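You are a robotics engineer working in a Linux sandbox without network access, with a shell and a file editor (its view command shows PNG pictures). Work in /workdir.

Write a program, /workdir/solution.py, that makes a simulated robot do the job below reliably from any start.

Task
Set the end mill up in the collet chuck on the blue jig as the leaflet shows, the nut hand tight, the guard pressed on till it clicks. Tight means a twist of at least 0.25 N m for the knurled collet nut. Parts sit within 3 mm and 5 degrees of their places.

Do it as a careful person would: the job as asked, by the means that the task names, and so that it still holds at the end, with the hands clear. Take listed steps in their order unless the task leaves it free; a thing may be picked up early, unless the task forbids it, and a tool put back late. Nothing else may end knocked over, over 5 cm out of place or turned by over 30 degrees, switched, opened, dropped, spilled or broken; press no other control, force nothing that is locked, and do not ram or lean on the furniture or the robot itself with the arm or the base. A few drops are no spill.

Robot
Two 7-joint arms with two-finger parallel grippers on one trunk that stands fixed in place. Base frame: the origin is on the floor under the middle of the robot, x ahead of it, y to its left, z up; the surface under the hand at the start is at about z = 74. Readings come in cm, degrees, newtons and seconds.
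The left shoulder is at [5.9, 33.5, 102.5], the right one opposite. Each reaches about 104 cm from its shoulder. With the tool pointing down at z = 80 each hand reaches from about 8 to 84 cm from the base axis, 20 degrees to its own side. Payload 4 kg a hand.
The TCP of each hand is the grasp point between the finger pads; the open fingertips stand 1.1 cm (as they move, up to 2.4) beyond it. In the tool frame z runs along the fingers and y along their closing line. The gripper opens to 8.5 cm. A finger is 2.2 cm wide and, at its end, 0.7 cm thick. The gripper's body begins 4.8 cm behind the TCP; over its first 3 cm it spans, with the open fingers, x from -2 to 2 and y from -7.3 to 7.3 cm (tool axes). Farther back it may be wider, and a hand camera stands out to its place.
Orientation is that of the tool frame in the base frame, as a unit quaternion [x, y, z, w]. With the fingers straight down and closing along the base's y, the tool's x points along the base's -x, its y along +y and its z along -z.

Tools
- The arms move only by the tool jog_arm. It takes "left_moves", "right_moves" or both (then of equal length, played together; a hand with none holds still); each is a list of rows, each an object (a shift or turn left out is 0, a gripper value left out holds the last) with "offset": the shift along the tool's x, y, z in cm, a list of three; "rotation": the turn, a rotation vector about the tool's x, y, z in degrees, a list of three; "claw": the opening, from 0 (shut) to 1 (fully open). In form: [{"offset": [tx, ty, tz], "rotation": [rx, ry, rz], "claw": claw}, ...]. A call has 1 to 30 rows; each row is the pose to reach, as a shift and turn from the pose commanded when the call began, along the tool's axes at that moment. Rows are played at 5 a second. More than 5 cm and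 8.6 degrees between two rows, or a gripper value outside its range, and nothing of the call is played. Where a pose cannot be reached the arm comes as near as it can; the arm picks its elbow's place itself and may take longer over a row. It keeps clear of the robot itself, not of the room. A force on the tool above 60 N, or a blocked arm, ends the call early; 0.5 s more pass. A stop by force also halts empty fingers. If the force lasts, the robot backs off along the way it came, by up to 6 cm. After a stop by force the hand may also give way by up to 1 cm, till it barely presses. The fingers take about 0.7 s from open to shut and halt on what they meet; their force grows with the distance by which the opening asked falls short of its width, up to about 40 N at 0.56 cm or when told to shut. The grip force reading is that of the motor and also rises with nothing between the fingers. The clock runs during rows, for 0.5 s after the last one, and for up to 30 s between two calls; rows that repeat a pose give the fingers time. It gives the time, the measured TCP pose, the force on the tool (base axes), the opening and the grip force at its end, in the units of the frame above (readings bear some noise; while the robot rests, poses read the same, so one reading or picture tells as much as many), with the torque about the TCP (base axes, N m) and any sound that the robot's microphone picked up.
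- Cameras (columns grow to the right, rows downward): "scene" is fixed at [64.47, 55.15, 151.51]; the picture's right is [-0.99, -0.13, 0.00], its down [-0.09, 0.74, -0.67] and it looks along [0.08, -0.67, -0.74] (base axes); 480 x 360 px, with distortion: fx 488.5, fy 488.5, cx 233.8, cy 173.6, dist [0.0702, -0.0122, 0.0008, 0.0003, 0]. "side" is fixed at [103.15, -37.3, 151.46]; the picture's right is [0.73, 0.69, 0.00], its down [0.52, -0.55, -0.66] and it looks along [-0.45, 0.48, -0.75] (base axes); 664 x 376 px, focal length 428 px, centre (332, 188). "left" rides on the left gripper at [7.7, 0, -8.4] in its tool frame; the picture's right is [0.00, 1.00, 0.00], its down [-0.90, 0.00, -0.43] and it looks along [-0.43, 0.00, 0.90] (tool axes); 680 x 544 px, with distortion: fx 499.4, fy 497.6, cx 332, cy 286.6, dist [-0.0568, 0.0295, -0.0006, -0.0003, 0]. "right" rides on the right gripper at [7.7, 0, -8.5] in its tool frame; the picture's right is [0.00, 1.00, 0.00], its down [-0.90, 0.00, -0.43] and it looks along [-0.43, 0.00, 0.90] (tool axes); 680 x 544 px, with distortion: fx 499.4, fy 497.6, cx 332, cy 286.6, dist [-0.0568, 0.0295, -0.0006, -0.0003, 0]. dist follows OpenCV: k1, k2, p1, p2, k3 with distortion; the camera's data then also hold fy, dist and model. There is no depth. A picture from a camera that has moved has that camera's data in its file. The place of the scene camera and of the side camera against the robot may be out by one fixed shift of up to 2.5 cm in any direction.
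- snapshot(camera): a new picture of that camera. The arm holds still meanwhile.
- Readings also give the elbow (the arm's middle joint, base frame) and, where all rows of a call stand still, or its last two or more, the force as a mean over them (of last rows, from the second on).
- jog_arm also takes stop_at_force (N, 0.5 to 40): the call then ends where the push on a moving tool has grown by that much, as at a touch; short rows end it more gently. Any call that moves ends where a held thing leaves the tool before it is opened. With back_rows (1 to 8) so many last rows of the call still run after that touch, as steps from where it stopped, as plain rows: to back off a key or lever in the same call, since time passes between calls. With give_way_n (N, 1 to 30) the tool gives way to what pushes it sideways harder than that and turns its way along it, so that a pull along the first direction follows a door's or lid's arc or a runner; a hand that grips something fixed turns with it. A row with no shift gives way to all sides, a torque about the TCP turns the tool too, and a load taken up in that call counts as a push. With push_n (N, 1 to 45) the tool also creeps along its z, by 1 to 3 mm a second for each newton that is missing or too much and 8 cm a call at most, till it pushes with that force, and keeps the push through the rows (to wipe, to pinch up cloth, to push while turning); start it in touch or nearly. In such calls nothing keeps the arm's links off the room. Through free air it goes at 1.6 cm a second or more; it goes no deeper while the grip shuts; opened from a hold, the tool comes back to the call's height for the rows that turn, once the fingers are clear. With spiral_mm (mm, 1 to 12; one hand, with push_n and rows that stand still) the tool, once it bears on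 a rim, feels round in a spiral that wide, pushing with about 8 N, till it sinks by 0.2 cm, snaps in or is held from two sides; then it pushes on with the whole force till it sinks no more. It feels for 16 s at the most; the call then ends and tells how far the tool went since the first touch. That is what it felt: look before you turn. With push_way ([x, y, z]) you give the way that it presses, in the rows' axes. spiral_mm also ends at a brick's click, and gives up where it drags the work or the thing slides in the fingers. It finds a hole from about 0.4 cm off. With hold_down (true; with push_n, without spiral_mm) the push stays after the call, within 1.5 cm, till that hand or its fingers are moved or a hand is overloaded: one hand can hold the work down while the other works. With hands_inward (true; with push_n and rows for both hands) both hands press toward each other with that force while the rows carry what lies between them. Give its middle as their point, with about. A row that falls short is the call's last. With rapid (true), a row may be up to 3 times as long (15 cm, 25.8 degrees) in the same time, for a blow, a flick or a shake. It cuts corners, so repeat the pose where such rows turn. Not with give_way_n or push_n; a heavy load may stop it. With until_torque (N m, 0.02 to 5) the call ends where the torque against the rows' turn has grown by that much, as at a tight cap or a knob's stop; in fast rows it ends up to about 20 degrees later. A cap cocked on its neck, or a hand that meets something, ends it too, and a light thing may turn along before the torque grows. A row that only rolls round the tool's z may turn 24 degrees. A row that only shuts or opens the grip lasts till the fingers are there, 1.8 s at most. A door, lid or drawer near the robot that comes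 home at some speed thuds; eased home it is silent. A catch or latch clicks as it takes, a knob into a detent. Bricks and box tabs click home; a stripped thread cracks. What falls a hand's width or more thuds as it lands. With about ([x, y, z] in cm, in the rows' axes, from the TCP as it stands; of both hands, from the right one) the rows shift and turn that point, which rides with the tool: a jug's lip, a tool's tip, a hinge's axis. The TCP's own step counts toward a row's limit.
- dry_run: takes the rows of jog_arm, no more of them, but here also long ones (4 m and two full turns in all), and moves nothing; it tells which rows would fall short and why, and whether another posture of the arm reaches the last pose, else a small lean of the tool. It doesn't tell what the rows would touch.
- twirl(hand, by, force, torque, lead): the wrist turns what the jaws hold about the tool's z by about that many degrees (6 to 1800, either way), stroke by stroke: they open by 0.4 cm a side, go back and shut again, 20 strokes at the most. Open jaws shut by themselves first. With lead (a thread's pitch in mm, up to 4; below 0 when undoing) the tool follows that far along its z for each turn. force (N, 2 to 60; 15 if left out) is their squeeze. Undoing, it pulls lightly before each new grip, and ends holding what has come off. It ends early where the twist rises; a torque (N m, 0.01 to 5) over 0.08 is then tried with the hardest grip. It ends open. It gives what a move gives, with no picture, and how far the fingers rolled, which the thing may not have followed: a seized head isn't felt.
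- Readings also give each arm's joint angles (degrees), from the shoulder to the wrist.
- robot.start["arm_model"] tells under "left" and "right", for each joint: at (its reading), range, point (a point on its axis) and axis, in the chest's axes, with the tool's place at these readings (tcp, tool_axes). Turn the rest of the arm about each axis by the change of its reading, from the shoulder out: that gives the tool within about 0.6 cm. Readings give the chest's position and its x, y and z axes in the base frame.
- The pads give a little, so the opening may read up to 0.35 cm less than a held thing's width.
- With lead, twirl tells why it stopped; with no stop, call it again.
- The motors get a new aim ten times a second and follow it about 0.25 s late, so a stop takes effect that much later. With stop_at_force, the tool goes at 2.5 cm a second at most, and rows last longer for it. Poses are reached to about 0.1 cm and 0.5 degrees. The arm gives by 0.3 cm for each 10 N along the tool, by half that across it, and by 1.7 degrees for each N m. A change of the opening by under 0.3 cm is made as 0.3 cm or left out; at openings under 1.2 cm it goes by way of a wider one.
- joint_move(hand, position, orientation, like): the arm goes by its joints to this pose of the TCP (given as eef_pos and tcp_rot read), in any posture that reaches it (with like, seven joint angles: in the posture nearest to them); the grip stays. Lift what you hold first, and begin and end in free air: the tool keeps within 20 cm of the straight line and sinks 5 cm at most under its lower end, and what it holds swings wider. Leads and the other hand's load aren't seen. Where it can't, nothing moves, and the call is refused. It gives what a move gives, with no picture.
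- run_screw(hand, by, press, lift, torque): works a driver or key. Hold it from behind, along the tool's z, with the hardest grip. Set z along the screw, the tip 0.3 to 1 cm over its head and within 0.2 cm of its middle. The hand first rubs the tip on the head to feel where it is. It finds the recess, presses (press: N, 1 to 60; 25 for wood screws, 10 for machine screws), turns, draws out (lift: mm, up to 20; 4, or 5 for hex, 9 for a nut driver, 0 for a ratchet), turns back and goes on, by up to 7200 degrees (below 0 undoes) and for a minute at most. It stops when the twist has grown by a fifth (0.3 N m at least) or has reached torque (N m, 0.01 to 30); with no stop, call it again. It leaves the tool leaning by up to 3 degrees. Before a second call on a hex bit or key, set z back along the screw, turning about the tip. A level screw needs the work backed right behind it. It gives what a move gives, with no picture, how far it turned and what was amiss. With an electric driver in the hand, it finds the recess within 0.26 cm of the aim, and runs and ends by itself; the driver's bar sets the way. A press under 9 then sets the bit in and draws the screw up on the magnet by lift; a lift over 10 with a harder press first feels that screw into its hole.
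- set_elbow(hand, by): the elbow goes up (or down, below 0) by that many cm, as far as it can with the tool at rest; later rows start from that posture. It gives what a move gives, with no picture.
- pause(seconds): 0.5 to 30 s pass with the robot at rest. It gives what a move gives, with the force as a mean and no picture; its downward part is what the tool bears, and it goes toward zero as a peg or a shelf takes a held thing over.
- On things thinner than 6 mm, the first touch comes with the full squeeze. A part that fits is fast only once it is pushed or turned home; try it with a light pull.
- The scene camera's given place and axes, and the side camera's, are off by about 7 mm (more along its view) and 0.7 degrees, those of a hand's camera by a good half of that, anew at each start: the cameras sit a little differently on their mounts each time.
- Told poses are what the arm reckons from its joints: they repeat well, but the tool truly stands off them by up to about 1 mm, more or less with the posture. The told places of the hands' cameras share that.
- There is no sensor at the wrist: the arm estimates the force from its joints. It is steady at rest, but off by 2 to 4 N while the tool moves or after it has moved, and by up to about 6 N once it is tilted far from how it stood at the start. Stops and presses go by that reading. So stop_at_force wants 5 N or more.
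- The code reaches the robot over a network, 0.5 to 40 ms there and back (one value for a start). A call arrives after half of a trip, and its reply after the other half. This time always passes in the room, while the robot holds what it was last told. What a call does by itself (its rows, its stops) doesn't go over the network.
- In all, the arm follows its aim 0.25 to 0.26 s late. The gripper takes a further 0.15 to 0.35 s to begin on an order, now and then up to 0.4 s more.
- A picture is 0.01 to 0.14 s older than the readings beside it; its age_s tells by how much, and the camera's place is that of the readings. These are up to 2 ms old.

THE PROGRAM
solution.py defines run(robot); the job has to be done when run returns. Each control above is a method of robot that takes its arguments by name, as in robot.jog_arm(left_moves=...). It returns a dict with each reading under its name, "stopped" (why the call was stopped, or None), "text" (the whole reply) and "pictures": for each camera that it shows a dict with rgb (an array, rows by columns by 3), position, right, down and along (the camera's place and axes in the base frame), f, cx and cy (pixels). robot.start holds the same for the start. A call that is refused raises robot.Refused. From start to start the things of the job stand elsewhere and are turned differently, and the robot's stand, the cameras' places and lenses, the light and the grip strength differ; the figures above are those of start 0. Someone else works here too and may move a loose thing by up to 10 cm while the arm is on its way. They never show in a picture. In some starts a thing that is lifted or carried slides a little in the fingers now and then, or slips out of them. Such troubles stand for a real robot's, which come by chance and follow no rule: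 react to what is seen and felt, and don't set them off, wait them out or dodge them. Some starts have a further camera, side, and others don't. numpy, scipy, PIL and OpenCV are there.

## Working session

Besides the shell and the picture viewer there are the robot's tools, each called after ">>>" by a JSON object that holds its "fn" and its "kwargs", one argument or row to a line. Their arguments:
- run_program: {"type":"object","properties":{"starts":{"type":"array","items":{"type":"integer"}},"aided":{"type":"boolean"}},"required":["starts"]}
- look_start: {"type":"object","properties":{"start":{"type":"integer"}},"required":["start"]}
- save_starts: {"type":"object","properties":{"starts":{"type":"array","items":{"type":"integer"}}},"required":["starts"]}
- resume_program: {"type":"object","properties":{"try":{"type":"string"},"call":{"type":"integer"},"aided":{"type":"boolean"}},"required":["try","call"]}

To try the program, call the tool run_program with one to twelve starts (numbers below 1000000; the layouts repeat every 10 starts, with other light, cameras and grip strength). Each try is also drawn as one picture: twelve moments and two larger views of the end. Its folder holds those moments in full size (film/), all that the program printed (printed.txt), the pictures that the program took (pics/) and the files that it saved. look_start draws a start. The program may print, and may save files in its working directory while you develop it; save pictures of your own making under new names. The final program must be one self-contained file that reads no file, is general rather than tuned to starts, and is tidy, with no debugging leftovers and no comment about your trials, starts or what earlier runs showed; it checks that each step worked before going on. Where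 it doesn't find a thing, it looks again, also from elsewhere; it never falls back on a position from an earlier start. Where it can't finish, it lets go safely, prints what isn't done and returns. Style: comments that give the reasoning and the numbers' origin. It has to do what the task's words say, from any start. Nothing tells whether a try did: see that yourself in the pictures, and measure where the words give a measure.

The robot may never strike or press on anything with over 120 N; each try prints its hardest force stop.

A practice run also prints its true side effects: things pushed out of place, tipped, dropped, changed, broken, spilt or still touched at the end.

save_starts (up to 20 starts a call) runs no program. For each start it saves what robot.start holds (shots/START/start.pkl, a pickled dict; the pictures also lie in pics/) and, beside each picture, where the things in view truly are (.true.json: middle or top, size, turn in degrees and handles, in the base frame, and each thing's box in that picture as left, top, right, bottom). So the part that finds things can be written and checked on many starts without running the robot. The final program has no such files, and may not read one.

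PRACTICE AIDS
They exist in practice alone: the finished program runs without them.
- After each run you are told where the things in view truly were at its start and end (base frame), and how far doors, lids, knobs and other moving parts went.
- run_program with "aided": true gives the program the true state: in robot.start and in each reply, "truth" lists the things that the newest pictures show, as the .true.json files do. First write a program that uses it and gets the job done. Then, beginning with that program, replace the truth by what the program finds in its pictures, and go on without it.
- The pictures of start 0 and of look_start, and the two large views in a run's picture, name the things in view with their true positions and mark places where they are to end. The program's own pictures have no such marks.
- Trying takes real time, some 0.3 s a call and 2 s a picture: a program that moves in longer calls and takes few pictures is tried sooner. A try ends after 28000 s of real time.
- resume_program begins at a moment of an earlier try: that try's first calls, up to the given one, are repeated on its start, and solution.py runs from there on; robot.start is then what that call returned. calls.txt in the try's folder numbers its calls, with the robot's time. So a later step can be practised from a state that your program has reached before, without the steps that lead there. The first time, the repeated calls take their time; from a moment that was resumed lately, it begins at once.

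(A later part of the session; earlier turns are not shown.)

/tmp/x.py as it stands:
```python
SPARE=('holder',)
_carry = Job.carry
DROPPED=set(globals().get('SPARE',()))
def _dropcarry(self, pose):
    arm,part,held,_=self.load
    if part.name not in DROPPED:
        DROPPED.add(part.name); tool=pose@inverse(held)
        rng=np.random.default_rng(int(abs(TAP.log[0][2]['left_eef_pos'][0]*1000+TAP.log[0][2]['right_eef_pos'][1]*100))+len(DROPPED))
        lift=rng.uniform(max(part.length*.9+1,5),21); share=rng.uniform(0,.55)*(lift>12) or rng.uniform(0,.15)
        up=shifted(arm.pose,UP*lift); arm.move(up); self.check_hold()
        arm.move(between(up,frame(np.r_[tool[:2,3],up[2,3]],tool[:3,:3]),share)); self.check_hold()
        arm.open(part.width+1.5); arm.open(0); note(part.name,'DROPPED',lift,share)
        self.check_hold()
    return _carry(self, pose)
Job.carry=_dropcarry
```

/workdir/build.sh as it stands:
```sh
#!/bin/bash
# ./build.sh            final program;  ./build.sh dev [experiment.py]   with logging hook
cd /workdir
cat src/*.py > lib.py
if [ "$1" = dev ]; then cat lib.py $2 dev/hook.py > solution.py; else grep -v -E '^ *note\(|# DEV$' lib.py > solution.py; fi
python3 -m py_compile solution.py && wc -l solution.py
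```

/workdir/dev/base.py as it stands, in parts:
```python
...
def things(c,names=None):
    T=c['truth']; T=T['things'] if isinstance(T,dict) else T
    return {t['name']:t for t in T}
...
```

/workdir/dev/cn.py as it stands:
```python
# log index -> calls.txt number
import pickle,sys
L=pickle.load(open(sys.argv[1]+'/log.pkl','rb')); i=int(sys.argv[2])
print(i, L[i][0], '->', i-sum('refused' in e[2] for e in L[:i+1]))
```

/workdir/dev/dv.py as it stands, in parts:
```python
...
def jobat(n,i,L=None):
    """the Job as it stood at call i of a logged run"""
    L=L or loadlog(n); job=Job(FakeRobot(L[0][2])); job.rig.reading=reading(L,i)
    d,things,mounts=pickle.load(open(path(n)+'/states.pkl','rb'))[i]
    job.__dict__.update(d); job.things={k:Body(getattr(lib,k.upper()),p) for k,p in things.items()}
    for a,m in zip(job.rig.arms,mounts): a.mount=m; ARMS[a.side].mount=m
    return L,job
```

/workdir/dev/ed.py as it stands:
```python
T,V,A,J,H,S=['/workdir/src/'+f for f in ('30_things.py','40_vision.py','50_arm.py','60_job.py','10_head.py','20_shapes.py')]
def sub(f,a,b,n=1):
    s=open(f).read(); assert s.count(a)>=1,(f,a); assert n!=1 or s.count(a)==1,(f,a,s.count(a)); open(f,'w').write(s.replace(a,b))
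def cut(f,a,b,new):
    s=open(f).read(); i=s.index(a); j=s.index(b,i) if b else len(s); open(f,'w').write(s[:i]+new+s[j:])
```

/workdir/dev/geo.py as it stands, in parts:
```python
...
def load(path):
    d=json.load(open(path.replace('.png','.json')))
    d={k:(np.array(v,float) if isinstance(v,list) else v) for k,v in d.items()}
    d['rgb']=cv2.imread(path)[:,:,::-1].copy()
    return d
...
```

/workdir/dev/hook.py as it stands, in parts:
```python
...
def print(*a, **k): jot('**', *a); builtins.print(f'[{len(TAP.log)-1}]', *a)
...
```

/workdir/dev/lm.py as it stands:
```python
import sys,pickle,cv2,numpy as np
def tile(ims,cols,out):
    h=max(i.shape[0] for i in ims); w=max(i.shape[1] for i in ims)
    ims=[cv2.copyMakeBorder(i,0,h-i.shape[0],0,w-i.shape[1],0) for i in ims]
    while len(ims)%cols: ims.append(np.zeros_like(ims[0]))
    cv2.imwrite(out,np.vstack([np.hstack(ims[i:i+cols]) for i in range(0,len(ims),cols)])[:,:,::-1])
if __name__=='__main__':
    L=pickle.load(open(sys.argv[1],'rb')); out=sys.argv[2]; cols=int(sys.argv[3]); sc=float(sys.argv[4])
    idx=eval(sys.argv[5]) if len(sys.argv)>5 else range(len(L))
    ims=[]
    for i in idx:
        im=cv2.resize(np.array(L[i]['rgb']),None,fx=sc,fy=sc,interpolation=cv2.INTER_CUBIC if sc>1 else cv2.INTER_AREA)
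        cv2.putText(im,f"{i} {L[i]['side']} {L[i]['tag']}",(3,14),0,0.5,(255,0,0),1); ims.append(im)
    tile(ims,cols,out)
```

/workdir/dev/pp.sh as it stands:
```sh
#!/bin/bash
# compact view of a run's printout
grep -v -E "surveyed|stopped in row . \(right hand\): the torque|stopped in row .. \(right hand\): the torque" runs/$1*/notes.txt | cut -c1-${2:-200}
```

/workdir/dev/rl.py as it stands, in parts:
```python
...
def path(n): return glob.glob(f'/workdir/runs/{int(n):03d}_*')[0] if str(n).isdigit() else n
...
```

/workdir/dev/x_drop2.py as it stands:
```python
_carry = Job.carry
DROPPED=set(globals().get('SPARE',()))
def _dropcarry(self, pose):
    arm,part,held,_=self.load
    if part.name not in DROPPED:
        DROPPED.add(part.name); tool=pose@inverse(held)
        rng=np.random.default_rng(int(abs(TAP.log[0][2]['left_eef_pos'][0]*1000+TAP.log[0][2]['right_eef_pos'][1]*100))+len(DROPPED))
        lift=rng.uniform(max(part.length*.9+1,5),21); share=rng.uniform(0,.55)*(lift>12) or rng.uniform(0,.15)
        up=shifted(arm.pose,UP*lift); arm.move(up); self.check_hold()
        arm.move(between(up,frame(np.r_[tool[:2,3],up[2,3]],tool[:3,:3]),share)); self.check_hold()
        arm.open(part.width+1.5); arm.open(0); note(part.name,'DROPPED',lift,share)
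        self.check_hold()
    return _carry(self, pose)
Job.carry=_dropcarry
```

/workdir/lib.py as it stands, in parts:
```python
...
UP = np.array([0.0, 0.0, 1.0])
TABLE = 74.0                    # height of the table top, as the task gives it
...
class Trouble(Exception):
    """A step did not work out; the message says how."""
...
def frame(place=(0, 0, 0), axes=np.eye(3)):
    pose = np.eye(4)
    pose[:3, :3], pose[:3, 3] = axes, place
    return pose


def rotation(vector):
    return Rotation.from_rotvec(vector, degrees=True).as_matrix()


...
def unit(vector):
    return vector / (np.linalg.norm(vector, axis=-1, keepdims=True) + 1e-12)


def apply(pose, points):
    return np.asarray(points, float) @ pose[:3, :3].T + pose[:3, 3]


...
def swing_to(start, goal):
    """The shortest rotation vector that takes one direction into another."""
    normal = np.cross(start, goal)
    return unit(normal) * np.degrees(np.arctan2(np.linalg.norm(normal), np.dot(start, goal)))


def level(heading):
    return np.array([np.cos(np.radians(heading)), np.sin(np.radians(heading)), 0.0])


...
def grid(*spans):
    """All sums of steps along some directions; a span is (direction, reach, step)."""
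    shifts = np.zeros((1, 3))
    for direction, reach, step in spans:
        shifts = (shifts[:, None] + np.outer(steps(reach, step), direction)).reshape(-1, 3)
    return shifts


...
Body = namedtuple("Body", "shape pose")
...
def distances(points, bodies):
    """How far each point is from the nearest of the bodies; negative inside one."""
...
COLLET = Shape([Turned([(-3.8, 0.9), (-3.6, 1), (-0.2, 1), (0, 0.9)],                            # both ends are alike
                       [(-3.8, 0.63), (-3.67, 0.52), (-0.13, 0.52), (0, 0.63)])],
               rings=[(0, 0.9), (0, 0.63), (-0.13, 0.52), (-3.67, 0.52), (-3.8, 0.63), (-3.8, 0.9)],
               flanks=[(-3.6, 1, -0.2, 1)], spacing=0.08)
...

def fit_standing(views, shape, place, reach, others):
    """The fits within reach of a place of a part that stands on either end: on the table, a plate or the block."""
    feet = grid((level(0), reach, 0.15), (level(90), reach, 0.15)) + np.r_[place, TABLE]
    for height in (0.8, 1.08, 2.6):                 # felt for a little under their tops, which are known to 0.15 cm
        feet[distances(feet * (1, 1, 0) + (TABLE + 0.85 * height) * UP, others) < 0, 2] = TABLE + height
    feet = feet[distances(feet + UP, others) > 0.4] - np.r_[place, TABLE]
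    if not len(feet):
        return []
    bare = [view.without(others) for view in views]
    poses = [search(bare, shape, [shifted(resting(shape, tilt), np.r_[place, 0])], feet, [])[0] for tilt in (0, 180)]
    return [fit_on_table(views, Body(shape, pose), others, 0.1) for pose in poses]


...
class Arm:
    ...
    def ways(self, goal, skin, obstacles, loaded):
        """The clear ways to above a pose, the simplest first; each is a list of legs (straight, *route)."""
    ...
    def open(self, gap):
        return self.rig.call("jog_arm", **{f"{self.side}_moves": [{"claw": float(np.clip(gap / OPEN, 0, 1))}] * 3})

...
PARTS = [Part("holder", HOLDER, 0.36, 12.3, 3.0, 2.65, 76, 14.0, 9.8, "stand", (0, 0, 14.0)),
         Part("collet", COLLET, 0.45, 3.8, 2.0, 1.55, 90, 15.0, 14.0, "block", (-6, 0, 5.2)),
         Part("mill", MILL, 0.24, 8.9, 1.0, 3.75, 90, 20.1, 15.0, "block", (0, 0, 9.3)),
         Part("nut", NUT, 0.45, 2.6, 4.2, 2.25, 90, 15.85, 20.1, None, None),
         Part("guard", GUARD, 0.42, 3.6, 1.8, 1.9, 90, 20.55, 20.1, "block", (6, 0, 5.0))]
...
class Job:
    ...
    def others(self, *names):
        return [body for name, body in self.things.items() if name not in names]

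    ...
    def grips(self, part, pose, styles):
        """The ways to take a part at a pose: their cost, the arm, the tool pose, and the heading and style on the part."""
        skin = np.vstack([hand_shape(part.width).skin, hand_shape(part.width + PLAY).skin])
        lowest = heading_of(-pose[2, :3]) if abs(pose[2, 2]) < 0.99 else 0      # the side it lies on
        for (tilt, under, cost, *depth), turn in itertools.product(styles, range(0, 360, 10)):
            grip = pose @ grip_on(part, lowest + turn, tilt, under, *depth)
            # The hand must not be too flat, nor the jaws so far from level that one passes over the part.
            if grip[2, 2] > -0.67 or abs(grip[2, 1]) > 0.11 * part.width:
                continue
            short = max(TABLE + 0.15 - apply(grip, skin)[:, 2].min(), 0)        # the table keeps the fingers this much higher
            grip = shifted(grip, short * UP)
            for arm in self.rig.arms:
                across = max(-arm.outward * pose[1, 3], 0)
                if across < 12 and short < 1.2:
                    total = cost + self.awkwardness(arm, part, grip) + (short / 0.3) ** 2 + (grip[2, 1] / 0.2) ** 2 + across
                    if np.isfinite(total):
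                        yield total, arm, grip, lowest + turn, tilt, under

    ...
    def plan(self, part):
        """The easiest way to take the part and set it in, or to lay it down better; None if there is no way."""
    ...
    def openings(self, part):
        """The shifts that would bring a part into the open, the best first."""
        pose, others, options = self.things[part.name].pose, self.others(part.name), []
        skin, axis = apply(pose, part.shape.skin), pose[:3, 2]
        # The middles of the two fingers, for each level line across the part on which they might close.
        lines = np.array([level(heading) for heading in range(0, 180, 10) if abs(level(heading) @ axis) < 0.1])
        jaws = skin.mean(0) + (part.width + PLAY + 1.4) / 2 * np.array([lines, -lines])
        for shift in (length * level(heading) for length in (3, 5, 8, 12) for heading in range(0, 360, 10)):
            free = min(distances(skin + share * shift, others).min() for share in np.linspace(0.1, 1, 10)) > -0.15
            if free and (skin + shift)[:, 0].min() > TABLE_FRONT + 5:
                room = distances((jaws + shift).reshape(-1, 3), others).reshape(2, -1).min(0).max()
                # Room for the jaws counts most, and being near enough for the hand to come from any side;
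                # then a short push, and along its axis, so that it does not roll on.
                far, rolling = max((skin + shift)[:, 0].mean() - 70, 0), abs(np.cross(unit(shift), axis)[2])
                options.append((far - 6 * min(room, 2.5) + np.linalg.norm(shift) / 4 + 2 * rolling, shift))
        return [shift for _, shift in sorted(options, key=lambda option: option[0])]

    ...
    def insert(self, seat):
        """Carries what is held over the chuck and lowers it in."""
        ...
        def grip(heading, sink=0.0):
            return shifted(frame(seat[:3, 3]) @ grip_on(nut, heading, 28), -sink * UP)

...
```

```bash
cd /workdir; dev/pp.sh 043_start165 230 | sed -n 76,130p | grep -v candidate; ./py dev/rl.py runs/043_start165 3 0.7 "range(81,97)"
```

```text
[248 894s] collet found 0.40 @[ 70.03 -20.23  77.45] yaw 76.6 axis [-0.24 -0.97  0.01] [ 70.49 -18.39  77.42] False   T [70.4, -18.5, 77.6] -14.0 89 [76.3, 78.8]
[248 913s] collet nudge @[ 71.2  -14.56  79.3 ] yaw -15.0 axis [ 0.25 -0.07 -0.97] @[ 68.3  -22.55  79.3 ] yaw -15.0 axis [ 0.25 -0.07 -0.97]   T [70.4, -18.5, 77.6] -14.0 89 [76.3, 78.8]
[272 978s] collet found 0.66 @[ 59.82 -23.03  74.89] yaw 124.0 axis [-0.66  0.75  0.  ] [ 61.07 -24.45  74.89] False   T [61.0, -24.6, 75.0] -139.0 90 [73.7, 76.3]
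[272 994s] plan 12.51 right -48.50 @[ 59.79 -22.99  76.74] yaw 131.5 axis [ 0.14 -0.16 -0.98] then @[72.73  0.21 88.95] yaw 79.9 axis [ 0.17  0.96 -0.21]
[278 1004s] collet measured 0.58 @[ 59.81 -23.06  74.9 ] yaw 84.3 axis [-0.66  0.75  0.  ]   T [61.0, -24.6, 75.0] -139.0 90 [73.7, 76.3]
[278 1020s] plan 12.48 right -48.44 @[ 59.78 -23.03  76.74] yaw 131.6 axis [ 0.14 -0.16 -0.98] then @[72.73  0.21 88.95] yaw 79.9 axis [ 0.17  0.96 -0.21]
[281 1027s] collet measured 0.74 @[ 59.88 -23.15  74.92] yaw -47.9 axis [-0.66  0.75 -0.  ]   T [61.0, -24.6, 75.0] -139.0 90 [73.7, 76.3]
[284 1029s] collet gap 1.95   T [61.0, -24.6, 75.0] -139.0 90 [73.7, 76.3]
[291 1039s] collet held 0.69 @[73.1   1.91 93.98] yaw 80.0 axis [0.1 0.5] [73.1   1.88 90.18] expected [73.11  1.99 90.01]   T [73.0, 1.9, 92.1] -169.0 180 [90.2, 94.0]
[294 1043s] collet lowered @[73.08  2.   89.7 ] yaw 80.0 axis [-0.1 -0. ] to go [ 0.03 -0.03  0.09] [-1.6 -4.2  1.9]   T [73.0, 2.0, 87.8] -169.0 179 [85.9, 89.7]
[301 1052s] collet inspected 0.72 @[73.01  2.01 89.02] yaw -0.1 axis [ 0.5 -0.6] [-0.04 -0.01  0.12]   T [73.0, 2.0, 87.1] -172.0 180 [85.2, 89.0]
[301 1057s] plan 5.60 right 40.00 @[ 73.64 -22.59  82.21] yaw 40.0 axis [ 0.32  0.27 -0.91] then @[72.75  1.49 93.  ] yaw 59.9 axis [ 0.21  0.37 -0.91]
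[305 1065s] block measured 0.94 @[ 74.17 -22.22  73.88] yaw -59.0 axis [0. 0.]   T [74.0, -22.3, 75.3] -59.0 0 [74.0, 76.6]
[305 1065s] mill measured 0.38 @[ 74.12 -22.24  83.18] yaw -0.0 axis [-0.  0.]   T [74.0, -22.3, 78.8] -59.0 0 [74.4, 83.3]
[305 1071s] plan 5.59 right 39.91 @[ 73.66 -22.64  82.17] yaw 40.0 axis [ 0.32  0.27 -0.91] then @[72.75  1.49 93.  ] yaw 59.9 axis [ 0.21  0.37 -0.91]
[308 1075s] block measured 0.93 @[ 74.16 -22.26  73.93] yaw -59.0 axis [-0.  0.]   T [74.0, -22.3, 75.3] -59.0 0 [74.0, 76.6]
[308 1075s] mill measured 0.47 @[ 74.26 -22.16  83.22] yaw -0.0 axis [0.  0.1]   T [74.0, -22.3, 78.8] -59.0 0 [74.4, 83.3]
[311 1078s] mill gap 1.00   T [74.1, -22.4, 78.9] -59.0 0 [74.4, 83.3]
   >> 316 ['heard: thud']
[317 1082s] mill DROPPED 20.24 0.14   T [73.8, -18.8, 81.0] -80.0 0 [76.6, 85.5]
[317 1082s] mill slipped @[ 73.63 -19.05 102.36] yaw 42.7 axis [ 0.31  0.29 -0.91]   T [73.8, -18.8, 81.0] -80.0 0 [76.6, 85.5]
[317 1082s] 
** To put the mill in place: the mill slipped out of the fingers.
[330 1132s] mill found 0.37 @[ 73.88 -18.72  85.42] yaw 3.1 axis [ 0. -0.] [ 73.88 -18.72  80.97] False   T [73.8, -18.8, 81.0] -80.0 0 [76.6, 85.5]
```

View /tmp/a.png

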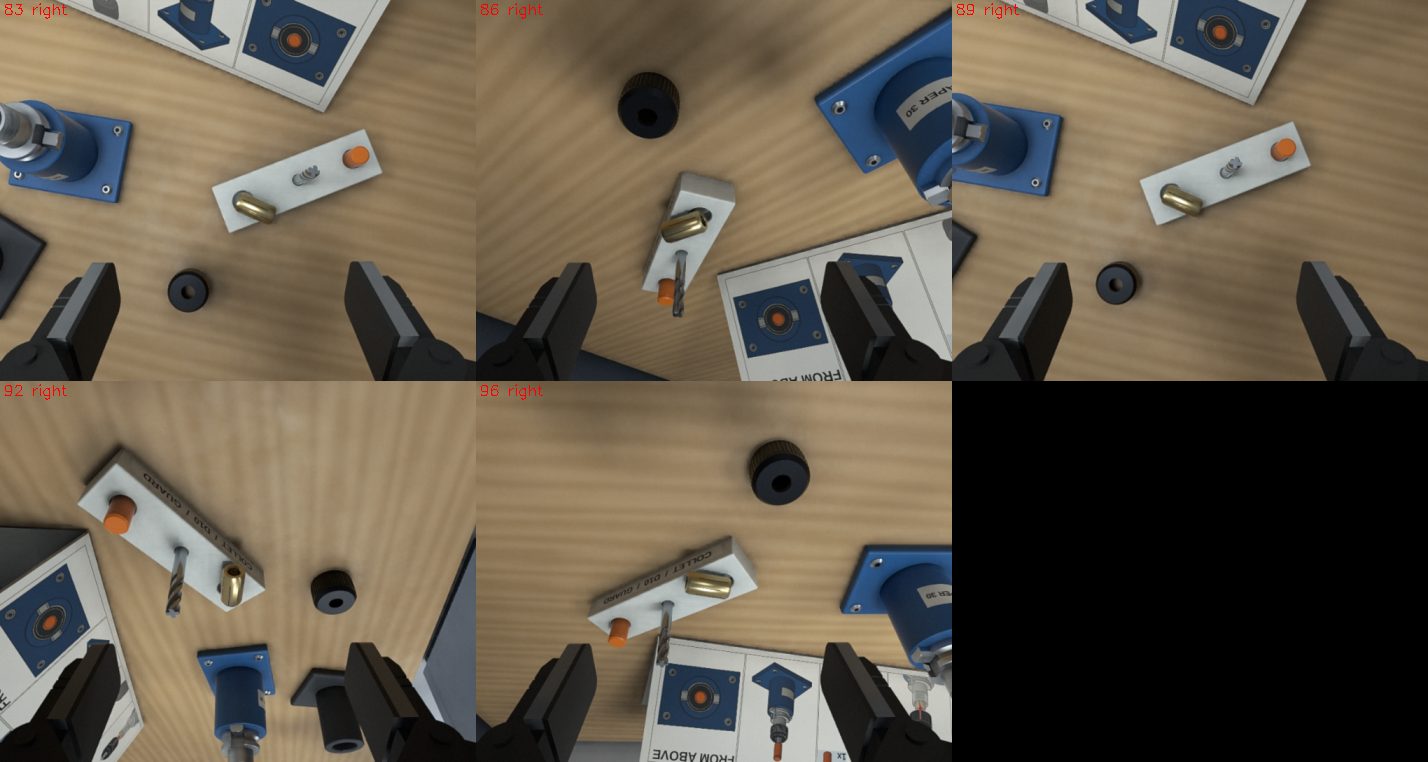

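```bash
cd /workdir; python3 - <<'E'
import sys; sys.path.insert(0,'dev')
from ed import *
sub(V,'''def fit_standing(views, shape, place, reach, others):
    """The fits within reach of a place of a part that stands on either end: on the table, a plate or the block."""
    feet = grid((level(0), reach, 0.15), (level(90), reach, 0.15)) + np.r_[place, TABLE]
    for height in (0.8, 1.08, 2.6):                 # felt for a little under their tops, which are known to 0.15 cm
        feet[distances(feet * (1, 1, 0) + (TABLE + 0.85 * height) * UP, others) < 0, 2] = TABLE + height
''','''def ground(points, others):
    """The height of what is under each point: the table, the stand's plate, the jig's plate or the block."""
    heights = np.full(len(points), TABLE)
    for height in (0.8, 1.08, 2.6):                 # felt for a little under their tops, which are known to 0.15 cm
        heights[distances(points * (1, 1, 0) + (TABLE + 0.85 * height) * UP, others) < 0] = TABLE + height
    return heights


def fit_standing(views, shape, place, reach, others):
    """The fits within reach of a place of a part that stands on either end."""
    feet = grid((level(0), reach, 0.15), (level(90), reach, 0.15)) + np.r_[place, 0]
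    feet[:, 2] = ground(feet, others)
''')
sub(J,'''        for (tilt, under, cost, *depth), turn in itertools.product(styles, range(0, 360, 10)):
''','''        floor = ground(apply(pose, [part.shape.middle]), self.others(part.name))[0]
        floor += 0.15 if floor == TABLE else 0.3        # the margins with which their heights are known
        for (tilt, under, cost, *depth), turn in itertools.product(styles, range(0, 360, 10)):
''')
sub(J,'''            short = max(TABLE + 0.15 - apply(grip, skin)[:, 2].min(), 0)        # the table keeps the fingers this much higher
''','''            short = max(floor - apply(grip, skin)[:, 2].min(), 0)       # what it rests on keeps the fingers this much higher
''')
sub(J,'''        for shift in (length * level(heading) for length in (3, 5, 8, 12) for heading in range(0, 360, 10)):
            free = min(distances(skin + share * shift, others).min() for share in np.linspace(0.1, 1, 10)) > -0.15
''','''        touching = min(distances(skin, others).min(), 0) - 0.15     # it may seem sunk in what it rests on
        for shift in (length * level(heading) for length in (3, 5, 8, 12) for heading in range(0, 360, 10)):
            free = min(distances(skin + share * shift, others).min() for share in np.linspace(0.1, 1, 10)) > touching
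''')
E
./build.sh; cat > /tmp/g1.py <<'E'
from dv import *
L,job=jobat('runs/043_start165',96); part=PARTS[1]
import lib
lib.note=lambda *w: print(*[x[:3,3] if isinstance(x,np.ndarray) and x.shape==(4,4) else x for x in w])
ax=unit(np.array([-.25,-.97,.03])); 
for z in (77.38,77.6):
    R=rotation(swing_to(UP,ax)); job.things['collet']=Body(COLLET,frame(np.array([70.51,-18.37,z])+1.9*ax,R))
    p=job.plan(part); print(p and (p.cost,p.grip[:3,2],p.goal[2,2]))
    o=job.openings(part); print(len(o),o[:3])
E
./py /tmp/g1.py; python3 dev/cn.py runs/043_start165 80
```

```text
1668 solution.py
plan 26.80132842565569 right -104.45242825109258 [ 70.88 -16.93  79.41] then [72.69 -0.02 88.43]
(np.float64(26.80132842565569), array([-0.01, -0.03, -1.  ]), np.float64(0.999999999719674))
137 [array([-2.74, -7.52,  0.  ]), array([-1.39, -7.88,  0.  ]), array([-4.  , -6.93,  0.  ])]
plan 24.14234866015349 right -104.45242825109258 [ 70.88 -16.93  79.41] then [72.73  0.2  88.44]
(np.float64(24.14234866015349), array([-0.01, -0.03, -1.  ]), np.float64(0.999999999719674))
132 [array([-1.39, -7.88,  0.  ]), array([-2.74, -7.52,  0.  ]), array([-4.  , -6.93,  0.  ])]
80 jog_arm -> 80
```

```bash
cd /workdir; echo "RESUME=('043_start165',80)" > /tmp/x.py; ./build.sh dev /tmp/x.py; python3 - <<'E'
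import pickle
s=pickle.load(open('/workdir/runs/043_start165/states.pkl','rb'))
for i in (80,81,82): print(i,{k:v for k,v in s[i][0].items() if k in('racked','placed')}, list(s[i][1]), s[i][0]['last_seen'].get('collet')[:3,3])
E
```

```text
1758 solution.py
80 {'racked': {'nut', 'mill', 'guard'}, 'placed': ['holder']} ['jig', 'stand', 'mill', 'guard', 'block', 'nut', 'holder'] [ 71.12349538 -16.94041221  79.1194812 ]
81 {'racked': {'nut', 'mill', 'guard'}, 'placed': ['holder']} ['jig', 'stand', 'mill', 'guard', 'block', 'nut', 'holder'] [ 70.68 -15.8   95.94]
82 {'racked': {'nut', 'mill', 'guard'}, 'placed': ['holder']} ['jig', 'stand', 'mill', 'guard', 'block', 'nut', 'holder'] [ 70.68 -15.8   95.94]
```

>>> {"fn": "resume_program", "kwargs": {
  "try": "043_start165",
  "call": 80,
  "aided": true
}}

```text
start 165: the program ran to its end; ended at 762 s after 234 calls; force stops 0; side effects: none; picture: runs/044_start165/film.png
truly, at the start (base frame, cm): taper holder middle [60.3, 9.2, 81.8], turned -76.0 degrees; collet middle [71.1, -17.0, 77.3], turned -60.0 degrees; long end mill middle [74.1, -22.2, 78.8], turned -60.0 degrees; knurled collet nut middle [60.9, -13.2, 75.3], turned -106.0 degrees; tip guard middle [77.1, -27.4, 77.2], turned -60.0 degrees; holder stand middle [60.3, 9.2, 78.4], turned -111.0 degrees; collet block middle [74.1, -22.2, 75.3], turned -60.0 degrees
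truly, at the end (base frame, cm): taper holder middle [73.0, 2.0, 81.8], turned -92.0 degrees; collet middle [73.0, 2.0, 87.1], turned 2.0 degrees; long end mill middle [73.0, 2.0, 89.6], turned -40.0 degrees; knurled collet nut middle [73.0, 2.0, 88.1], turned -75.0 degrees; tip guard middle [73.0, 2.0, 92.7], turned -50.0 degrees; holder stand middle [60.2, 9.3, 78.4], turned -111.0 degrees; collet block middle [74.0, -22.4, 75.3], turned -59.0 degrees
[234] Done.
```

```bash
cd /workdir; dev/pp.sh 044_start165 230 | head -24
```

```text
[6 101s] collet candidate 0.67 [ 70.48 -18.37  77.38] [ 0.25  0.97 -0.04]   T [70.4, -18.5, 77.6] -14.0 89 [76.3, 78.8]
[6 101s] collet candidate 0.41 [ 84.32 -21.71  75.02] [ 0.24  0.97 -0.  ]   T [70.4, -18.5, 77.6] -14.0 89 [76.3, 78.8]
[6 101s] collet candidate 0.35 [ 85.77 -15.81  74.99] [ 0.24  0.97 -0.  ]   T [70.4, -18.5, 77.6] -14.0 89 [76.3, 78.8]
[16 141s] collet candidate 0.68 [ 70.52 -18.36  77.39] [ 0.25  0.97 -0.02]   T [70.4, -18.5, 77.6] -14.0 89 [76.3, 78.8]
[16 141s] collet candidate 0.16 [ 70.53 -19.74  78.46] [-0.  0.  1.]   T [70.4, -18.5, 77.6] -14.0 89 [76.3, 78.8]
[16 141s] collet found 0.68 @[ 70.05 -20.2   77.43] yaw 75.6 axis [-0.25 -0.97  0.02] [ 70.52 -18.36  77.39] False   T [70.4, -18.5, 77.6] -14.0 89 [76.3, 78.8]
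[16 150s] plan 26.16 right -104.21 @[ 70.88 -16.92  79.41] yaw 75.8 axis [-0.01 -0.02 -1.  ] then @[72.69 -0.   88.44] yaw -77.1 axis [0.17 0.98 0.  ]
[20 163s] collet measured 0.64 @[ 70.91 -16.61  77.36] yaw -103.3 axis [ 0.23  0.97 -0.02]   T [70.4, -18.5, 77.6] -14.0 89 [76.3, 78.8]
[20 171s] plan 25.47 right -103.04 @[ 70.81 -17.01  79.41] yaw 77.0 axis [-0.01 -0.02 -1.  ] then @[72.7   0.02 88.44] yaw -77.1 axis [0.17 0.98 0.  ]
[23 177s] collet measured 0.74 @[ 70.89 -16.64  77.42] yaw -103.7 axis [ 0.23  0.97 -0.02]   T [70.4, -18.5, 77.6] -14.0 89 [76.3, 78.8]
[26 179s] collet gap 1.93   T [70.5, -18.5, 77.6] -13.0 90 [76.3, 78.8]
[34 190s] collet held 0.67 @[72.97  1.73 93.83] yaw 80.0 axis [-0.2 -1.3] [72.99  1.82 90.03] expected [73.06  2.04 89.92]   T [72.9, 1.7, 91.9] 5.0 178 [89.9, 93.8]
[37 194s] collet lowered @[73.04  2.01 89.64] yaw 80.1 axis [-0.1 -0.2] to go [-0.01 -0.02  0.04] [ 0.2 -2.5  2.3]   T [73.0, 2.0, 87.8] 5.0 179 [85.9, 89.7]
[45 203s] collet inspected 0.70 @[73.01  2.03 89.02] yaw -0.1 axis [-0.2 -0.8] [-0.04  0.01  0.12]   T [73.0, 2.0, 87.1] 4.0 180 [85.2, 89.0]
[45 208s] plan 5.59 right 40.00 @[ 73.68 -22.62  82.23] yaw 40.0 axis [ 0.32  0.27 -0.91] then @[72.75  1.49 93.  ] yaw 59.9 axis [ 0.21  0.37 -0.91]
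[49 216s] block measured 0.94 @[ 74.17 -22.22  73.91] yaw -59.0 axis [0. 0.]   T [74.0, -22.3, 75.3] -59.0 0 [74.0, 76.6]
[49 216s] mill measured 0.31 @[ 74.14 -22.24  83.21] yaw -0.0 axis [-0.  0.]   T [74.0, -22.3, 78.8] -59.0 0 [74.4, 83.3]
[49 220s] plan 5.59 right 39.98 @[ 73.67 -22.63  82.2 ] yaw 40.0 axis [ 0.32  0.27 -0.91] then @[72.75  1.49 93.  ] yaw 59.9 axis [ 0.21  0.37 -0.91]
[52 225s] block measured 0.93 @[ 74.16 -22.27  73.91] yaw -59.0 axis [-0.  0.]   T [74.0, -22.3, 75.3] -59.0 0 [74.0, 76.6]
[52 225s] mill measured 0.49 @[ 74.17 -22.25  83.21] yaw -0.0 axis [-0.   0.1]   T [74.0, -22.3, 78.8] -59.0 0 [74.4, 83.3]
[55 227s] mill gap 1.00   T [74.1, -22.3, 78.9] -59.0 0 [74.4, 83.3]
[62 234s] mill held 0.58 @[72.96  2.02 99.76] yaw 19.6 axis [0.  0.1] [72.96  2.   90.86] expected [73.01  2.09 90.8 ]   T [73.0, 1.9, 95.4] -40.0 0 [91.0, 99.9]
[65 239s] mill lowered @[73.04  2.07 93.96] yaw 19.6 axis [-0.1  0.1] to go [-0.01  0.05  0.05] [ 0.1 -1.8  1.8]   T [73.1, 2.0, 89.7] -40.0 0 [85.2, 94.1]
[71 245s] mill inspected 0.56 @[73.02  1.94 94.07] yaw -0.1 axis [-0.4 -0.4] [-0.04 -0.09  0.07]   T [73.0, 1.9, 89.6] -40.0 0 [85.2, 94.1]
```

```bash
cd /workdir; cat > dev/x_cap.py <<'E'

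import time as _tm
_T0=_tm.time(); _survey=Job.survey
def _capped(self, place):
    if _tm.time()-_T0>globals().get('CAP',1700): raise Trouble('time cap')
    return _survey(self, place)
Job.survey=_capped
E
cat dev/x_drop2.py dev/x_cap.py > /tmp/x.py; ./build.sh dev /tmp/x.py
```

```text
1778 solution.py
```

>>> {"fn": "run_program", "kwargs": {
  "starts": [79,80,81,82,83,84],
  "aided": true
}}

```text
start 79: the program did not end by itself; ended at 655 s after 148 calls; force stops 0; side effects: chuck holder on the floor; picture: runs/045_start79/film.png
truly, at the start (base frame, cm): taper holder middle [60.8, 16.1, 81.8], turned -77.0 degrees; collet middle [73.4, -14.5, 77.3], turned -106.0 degrees; long end mill middle [71.8, -20.3, 78.8], turned -106.0 degrees; knurled collet nut middle [56.0, -6.5, 75.3], turned -89.0 degrees; tip guard middle [70.2, -26.1, 77.2], turned -106.0 degrees; holder stand middle [60.8, 16.1, 78.4], turned -112.0 degrees; collet block middle [71.8, -20.3, 75.3], turned -106.0 degrees
truly, at the end (base frame, cm): taper holder middle [54.1, 39.5, 2.3], turned 80.0 degrees; collet middle [73.4, -14.5, 77.3], turned -106.0 degrees; long end mill middle [71.8, -20.3, 78.8], turned -106.0 degrees; knurled collet nut middle [56.0, -6.5, 75.3], turned -89.0 degrees; tip guard middle [70.2, -26.1, 77.2], turned -106.0 degrees; holder stand middle [60.8, 16.2, 78.4], turned -111.0 degrees; collet block middle [71.8, -20.3, 75.3], turned -106.0 degrees; leaflet middle [95.8, -8.8, 87.3], turned -75.0 degrees
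[50] To put the holder in place: the holder slipped out of the fingers.
[123] To find the holder: the holder is not to be seen.

start 80: the program ran to its end; ended at 1175 s after 246 calls; force stops 0; side effects: none; picture: runs/045_start80/film.png
truly, at the start (base frame, cm): taper holder middle [74.9, 21.2, 81.8], turned -26.0 degrees; collet middle [68.7, -11.5, 77.3], turned -83.0 degrees; long end mill middle [69.5, -17.4, 78.8], turned -83.0 degrees; knurled collet nut middle [59.6, -6.4, 75.3], turned -118.0 degrees; tip guard middle [70.2, -23.4, 77.2], turned -83.0 degrees; collet block middle [69.5, -17.4, 75.3], turned -83.0 degrees
truly, at the end (base frame, cm): taper holder middle [91.2, 12.1, 76.0], turned -29.0 degrees; collet middle [68.7, -11.5, 77.3], turned -83.0 degrees; long end mill middle [69.5, -17.4, 78.8], turned -83.0 degrees; knurled collet nut middle [59.6, -6.4, 75.3], turned -118.0 degrees; tip guard middle [70.2, -23.4, 77.2], turned -83.0 degrees; holder stand middle [74.4, 24.0, 78.4], turned -54.0 degrees; collet block middle [69.5, -17.4, 75.3], turned -83.0 degrees
[50] To put the holder in place: the holder slipped out of the fingers.
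[131] To find the holder: the holder is not to be seen.
[212] To put the holder in place: the jaws missed the holder.
[244] To find the holder: time cap.
[244] To find the holder: time cap.
[244] To find the holder: time cap.
[246] Not done: find the holder, put the holder in place, put the collet in place, put the mill in place, put the nut in place, tighten the nut, put the guard in place, press the guard on.

start 81: the program ran to its end; ended at 1130 s after 240 calls; force stops 0; side effects: none; picture: runs/045_start81/film.png
truly, at the start (base frame, cm): taper holder middle [73.4, 25.1, 81.8], turned -70.0 degrees; collet middle [69.5, -16.3, 77.3], turned -78.0 degrees; long end mill middle [70.7, -22.2, 78.8], turned -78.0 degrees; knurled collet nut middle [57.8, -5.0, 75.3], turned -102.0 degrees; tip guard middle [71.9, -28.1, 77.2], turned -78.0 degrees; holder stand middle [73.4, 25.1, 78.4], turned -105.0 degrees; collet block middle [70.7, -22.2, 75.3], turned -78.0 degrees
truly, at the end (base frame, cm): taper holder middle [67.5, 11.0, 76.3], turned -65.0 degrees; collet middle [69.5, -16.3, 77.3], turned -78.0 degrees; long end mill middle [70.7, -22.2, 78.8], turned -78.0 degrees; knurled collet nut middle [57.8, -5.0, 75.3], turned -102.0 degrees; tip guard middle [71.9, -28.1, 77.2], turned -78.0 degrees; holder stand middle [73.2, 25.1, 78.4], turned -105.0 degrees; collet block middle [70.7, -22.2, 75.3], turned -78.0 degrees; leaflet middle [96.0, 15.3, 87.3], turned -96.0 degrees
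[51] To put the holder in place: the holder slipped out of the fingers.
[127] To find the holder: the holder is not to be seen.
[201] To find the holder: the holder is not to be seen.
[237] To find the holder: time cap.
[237] To find the holder: time cap.
[240] Not done: find the holder, put the holder in place, put the collet in place, put the mill in place, put the nut in place, tighten the nut, put the guard in place, press the guard on.

start 82: the program ran to its end; ended at 1467 s after 404 calls; force stops 0; side effects: chuck mill was dropped, not set down; chuck holder was dropped, not set down; chuck collet was dropped, not set down; picture: runs/045_start82/film.png
truly, at the start (base frame, cm): taper holder middle [61.9, 11.6, 81.8], turned -78.0 degrees; collet middle [73.5, -10.9, 77.3], turned -96.0 degrees; long end mill middle [72.9, -16.9, 78.8], turned -96.0 degrees; knurled collet nut middle [65.1, -18.5, 75.3], turned -63.0 degrees; tip guard middle [72.4, -22.9, 77.2], turned -96.0 degrees; holder stand middle [61.9, 11.6, 78.4], turned -113.0 degrees
truly, at the end (base frame, cm): taper holder middle [73.0, 2.0, 81.8], turned -90.0 degrees; collet middle [73.1, 2.0, 87.1], turned -176.0 degrees; long end mill middle [79.0, -7.2, 74.5], turned -8.0 degrees; knurled collet nut middle [65.1, -18.5, 75.3], turned -63.0 degrees; tip guard middle [72.4, -22.9, 77.2], turned -95.0 degrees; holder stand middle [61.8, 11.6, 78.4], turned -113.0 degrees; collet block middle [72.9, -16.9, 75.3], turned -95.0 degrees
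[49] To put the holder in place: the holder slipped out of the fingers.
[113] To put the collet in place: the collet slipped out of the fingers.
[208] To put the mill in place: the mill slipped out of the fingers.
[401] To find the mill: time cap.
[401] To find the mill: time cap.
[401] To find the mill: time cap.
[401] To find the mill: time cap.
[404] Not done: find the mill, put the mill in place, put the nut in place, tighten the nut, put the guard in place, press the guard on.

start 83: the program did not end by itself; ended at 769 s after 164 calls; force stops 0; side effects: none; picture: runs/045_start83/film.png
truly, at the start (base frame, cm): taper holder middle [59.3, 8.9, 81.8], turned -52.0 degrees; collet middle [75.5, -14.8, 77.3], turned -99.0 degrees; long end mill middle [74.6, -20.7, 78.8], turned -99.0 degrees; knurled collet nut middle [65.1, -7.9, 75.3], turned -117.0 degrees; tip guard middle [73.6, -26.6, 77.2], turned -99.0 degrees; holder stand middle [59.3, 8.9, 78.4], turned -87.0 degrees; collet block middle [74.6, -20.7, 75.3], turned -99.0 degrees
truly, at the end (base frame, cm): taper holder middle [69.3, 13.3, 76.3], turned 115.0 degrees; collet middle [75.5, -14.8, 77.3], turned -99.0 degrees; long end mill middle [74.6, -20.7, 78.8], turned -99.0 degrees; knurled collet nut middle [65.1, -7.9, 75.3], turned -117.0 degrees; tip guard middle [73.6, -26.6, 77.2], turned -99.0 degrees; collet block middle [74.6, -20.7, 75.3], turned -99.0 degrees; holder stand middle [58.5, 8.9, 78.4], turned -88.0 degrees; leaflet middle [99.3, -10.1, 87.3], turned -98.0 degrees
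[50] To put the holder in place: the holder slipped out of the fingers.
[122] To find the holder: the holder is not to be seen.

start 84: the program ran to its end; ended at 1465 s after 492 calls; force stops 0; side effects: chuck guard on the floor; chuck collet was dropped, not set down; chuck holder was dropped, not set down; chuck mill was dropped, not set down; picture: runs/045_start84/film.png
truly, at the start (base frame, cm): taper holder middle [71.7, 22.3, 81.8], turned -89.0 degrees; collet middle [70.7, -13.5, 77.3], turned -98.0 degrees; long end mill middle [69.9, -19.4, 78.8], turned -98.0 degrees; knurled collet nut middle [62.1, -22.7, 75.3], turned -81.0 degrees; tip guard middle [69.1, -25.4, 77.2], turned -98.0 degrees; holder stand middle [71.7, 22.3, 78.4], turned -124.0 degrees; collet block middle [69.9, -19.4, 75.3], turned -98.0 degrees
truly, at the end (base frame, cm): taper holder middle [73.0, 2.0, 81.8], turned -88.0 degrees; collet middle [73.0, 2.0, 87.1], turned -60.0 degrees; long end mill middle [73.0, 1.9, 89.6], turned 100.0 degrees; knurled collet nut middle [73.0, 2.0, 88.1], turned -25.0 degrees; tip guard middle [28.6, -42.7, 0.9], turned -134.0 degrees; holder stand middle [71.7, 22.2, 78.4], turned -125.0 degrees; collet block middle [69.8, -19.6, 75.3], turned -98.0 degrees
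[49] To put the holder in place: the holder slipped out of the fingers.
[110] To put the collet in place: the collet slipped out of the fingers.
[172] To put the mill in place: the mill slipped out of the fingers.
[202] To put the mill in place: the mill slipped out of the fingers.
[265] To put the mill in place: the mill slipped out of the fingers.
[327] To put the nut in place: the nut slipped out of the fingers.
[472] To put the guard in place: the guard slipped out of the fingers.
[489] To find the guard: time cap.
[489] To find the guard: time cap.
[489] To find the guard: time cap.
[489] To find the guard: time cap.
[492] Not done: find the guard, put the guard in place, press the guard on.
```

```bash
cd /workdir; for s in 79 83; do echo == $s; ls runs/045_start$s; tail -5 runs/045_start$s/printed.txt; tail -4 runs/045_start$s/calls.txt; dev/pp.sh 045_start$s 200 | tail -5; done; free -m
```

```text
== 79
calls.txt
film
film.png
notes.txt
pics
printed.txt
solution.py
[50] To put the holder in place: the holder slipped out of the fingers.
[123] To find the holder: the holder is not to be seen.
145 652.4 s jog_arm
146 653.7 s joint_move
147 654.6 s jog_arm
148 654.6 s snapshot
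[129 945s] holder candidate 0.12 [68.82  7.71 81.21] [ 0. -0.  1.]   T [54.1, 39.5, 2.3] 80.0 90 [-0.6, 5.2]
[136 1034s] holder candidate 0.26 [60.78 16.28 81.79] [-0.04  0.    1.  ]   T [54.1, 39.5, 2.3] 80.0 90 [-0.6, 5.2]
[141 1123s] holder candidate 0.25 [60.99 16.17 81.91] [ 0.03 -0.02  1.  ]   T [54.1, 39.5, 2.3] 80.0 90 [-0.6, 5.2]
[141 1123s] holder candidate 0.21 [50.43 10.36 76.  ] [ 0.16 -0.96  0.24]   T [54.1, 39.5, 2.3] 80.0 90 [-0.6, 5.2]
[141 1123s] holder candidate 0.13 [73.85  8.69 80.21] [-0. -0. -1.]   T [54.1, 39.5, 2.3] 80.0 90 [-0.6, 5.2]
== 83
calls.txt
film
film.png
notes.txt
pics
printed.txt
solution.py
[50] To put the holder in place: the holder slipped out of the fingers.
[122] To find the holder: the holder is not to be seen.
161 763.0 s snapshot
162 768.4 s joint_move
163 769.1 s jog_arm
164 769.2 s snapshot
[153 1319s] holder candidate 0.24 [91.08 -4.74 75.94] [0.11 0.96 0.24]   T [69.3, 13.3, 76.3] 115.0 90 [73.2, 79.4]
[153 1319s] holder candidate 0.12 [72.03 -1.43 81.25] [-0.  0. -1.]   T [69.3, 13.3, 76.3] 115.0 90 [73.2, 79.4]
[159 1356s] holder candidate 0.22 [65.46 -8.67 80.17] [-0. -0. -1.]   T [69.3, 13.3, 76.3] 115.0 90 [73.2, 79.4]
[159 1356s] holder candidate 0.19 [ 50.37 -10.03  75.99] [0.17 0.96 0.24]   T [69.3, 13.3, 76.3] 115.0 90 [73.2, 79.4]
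[159 1356s] holder candidate 0.14 [ 72.69 -14.31  80.08] [0. 0. 1.]   T [69.3, 13.3, 76.3] 115.0 90 [73.2, 79.4]
               total        used        free      shared  buff/cache   available
Mem:            3984         376        3352          13         490        3608
Swap:              0           0           0
```

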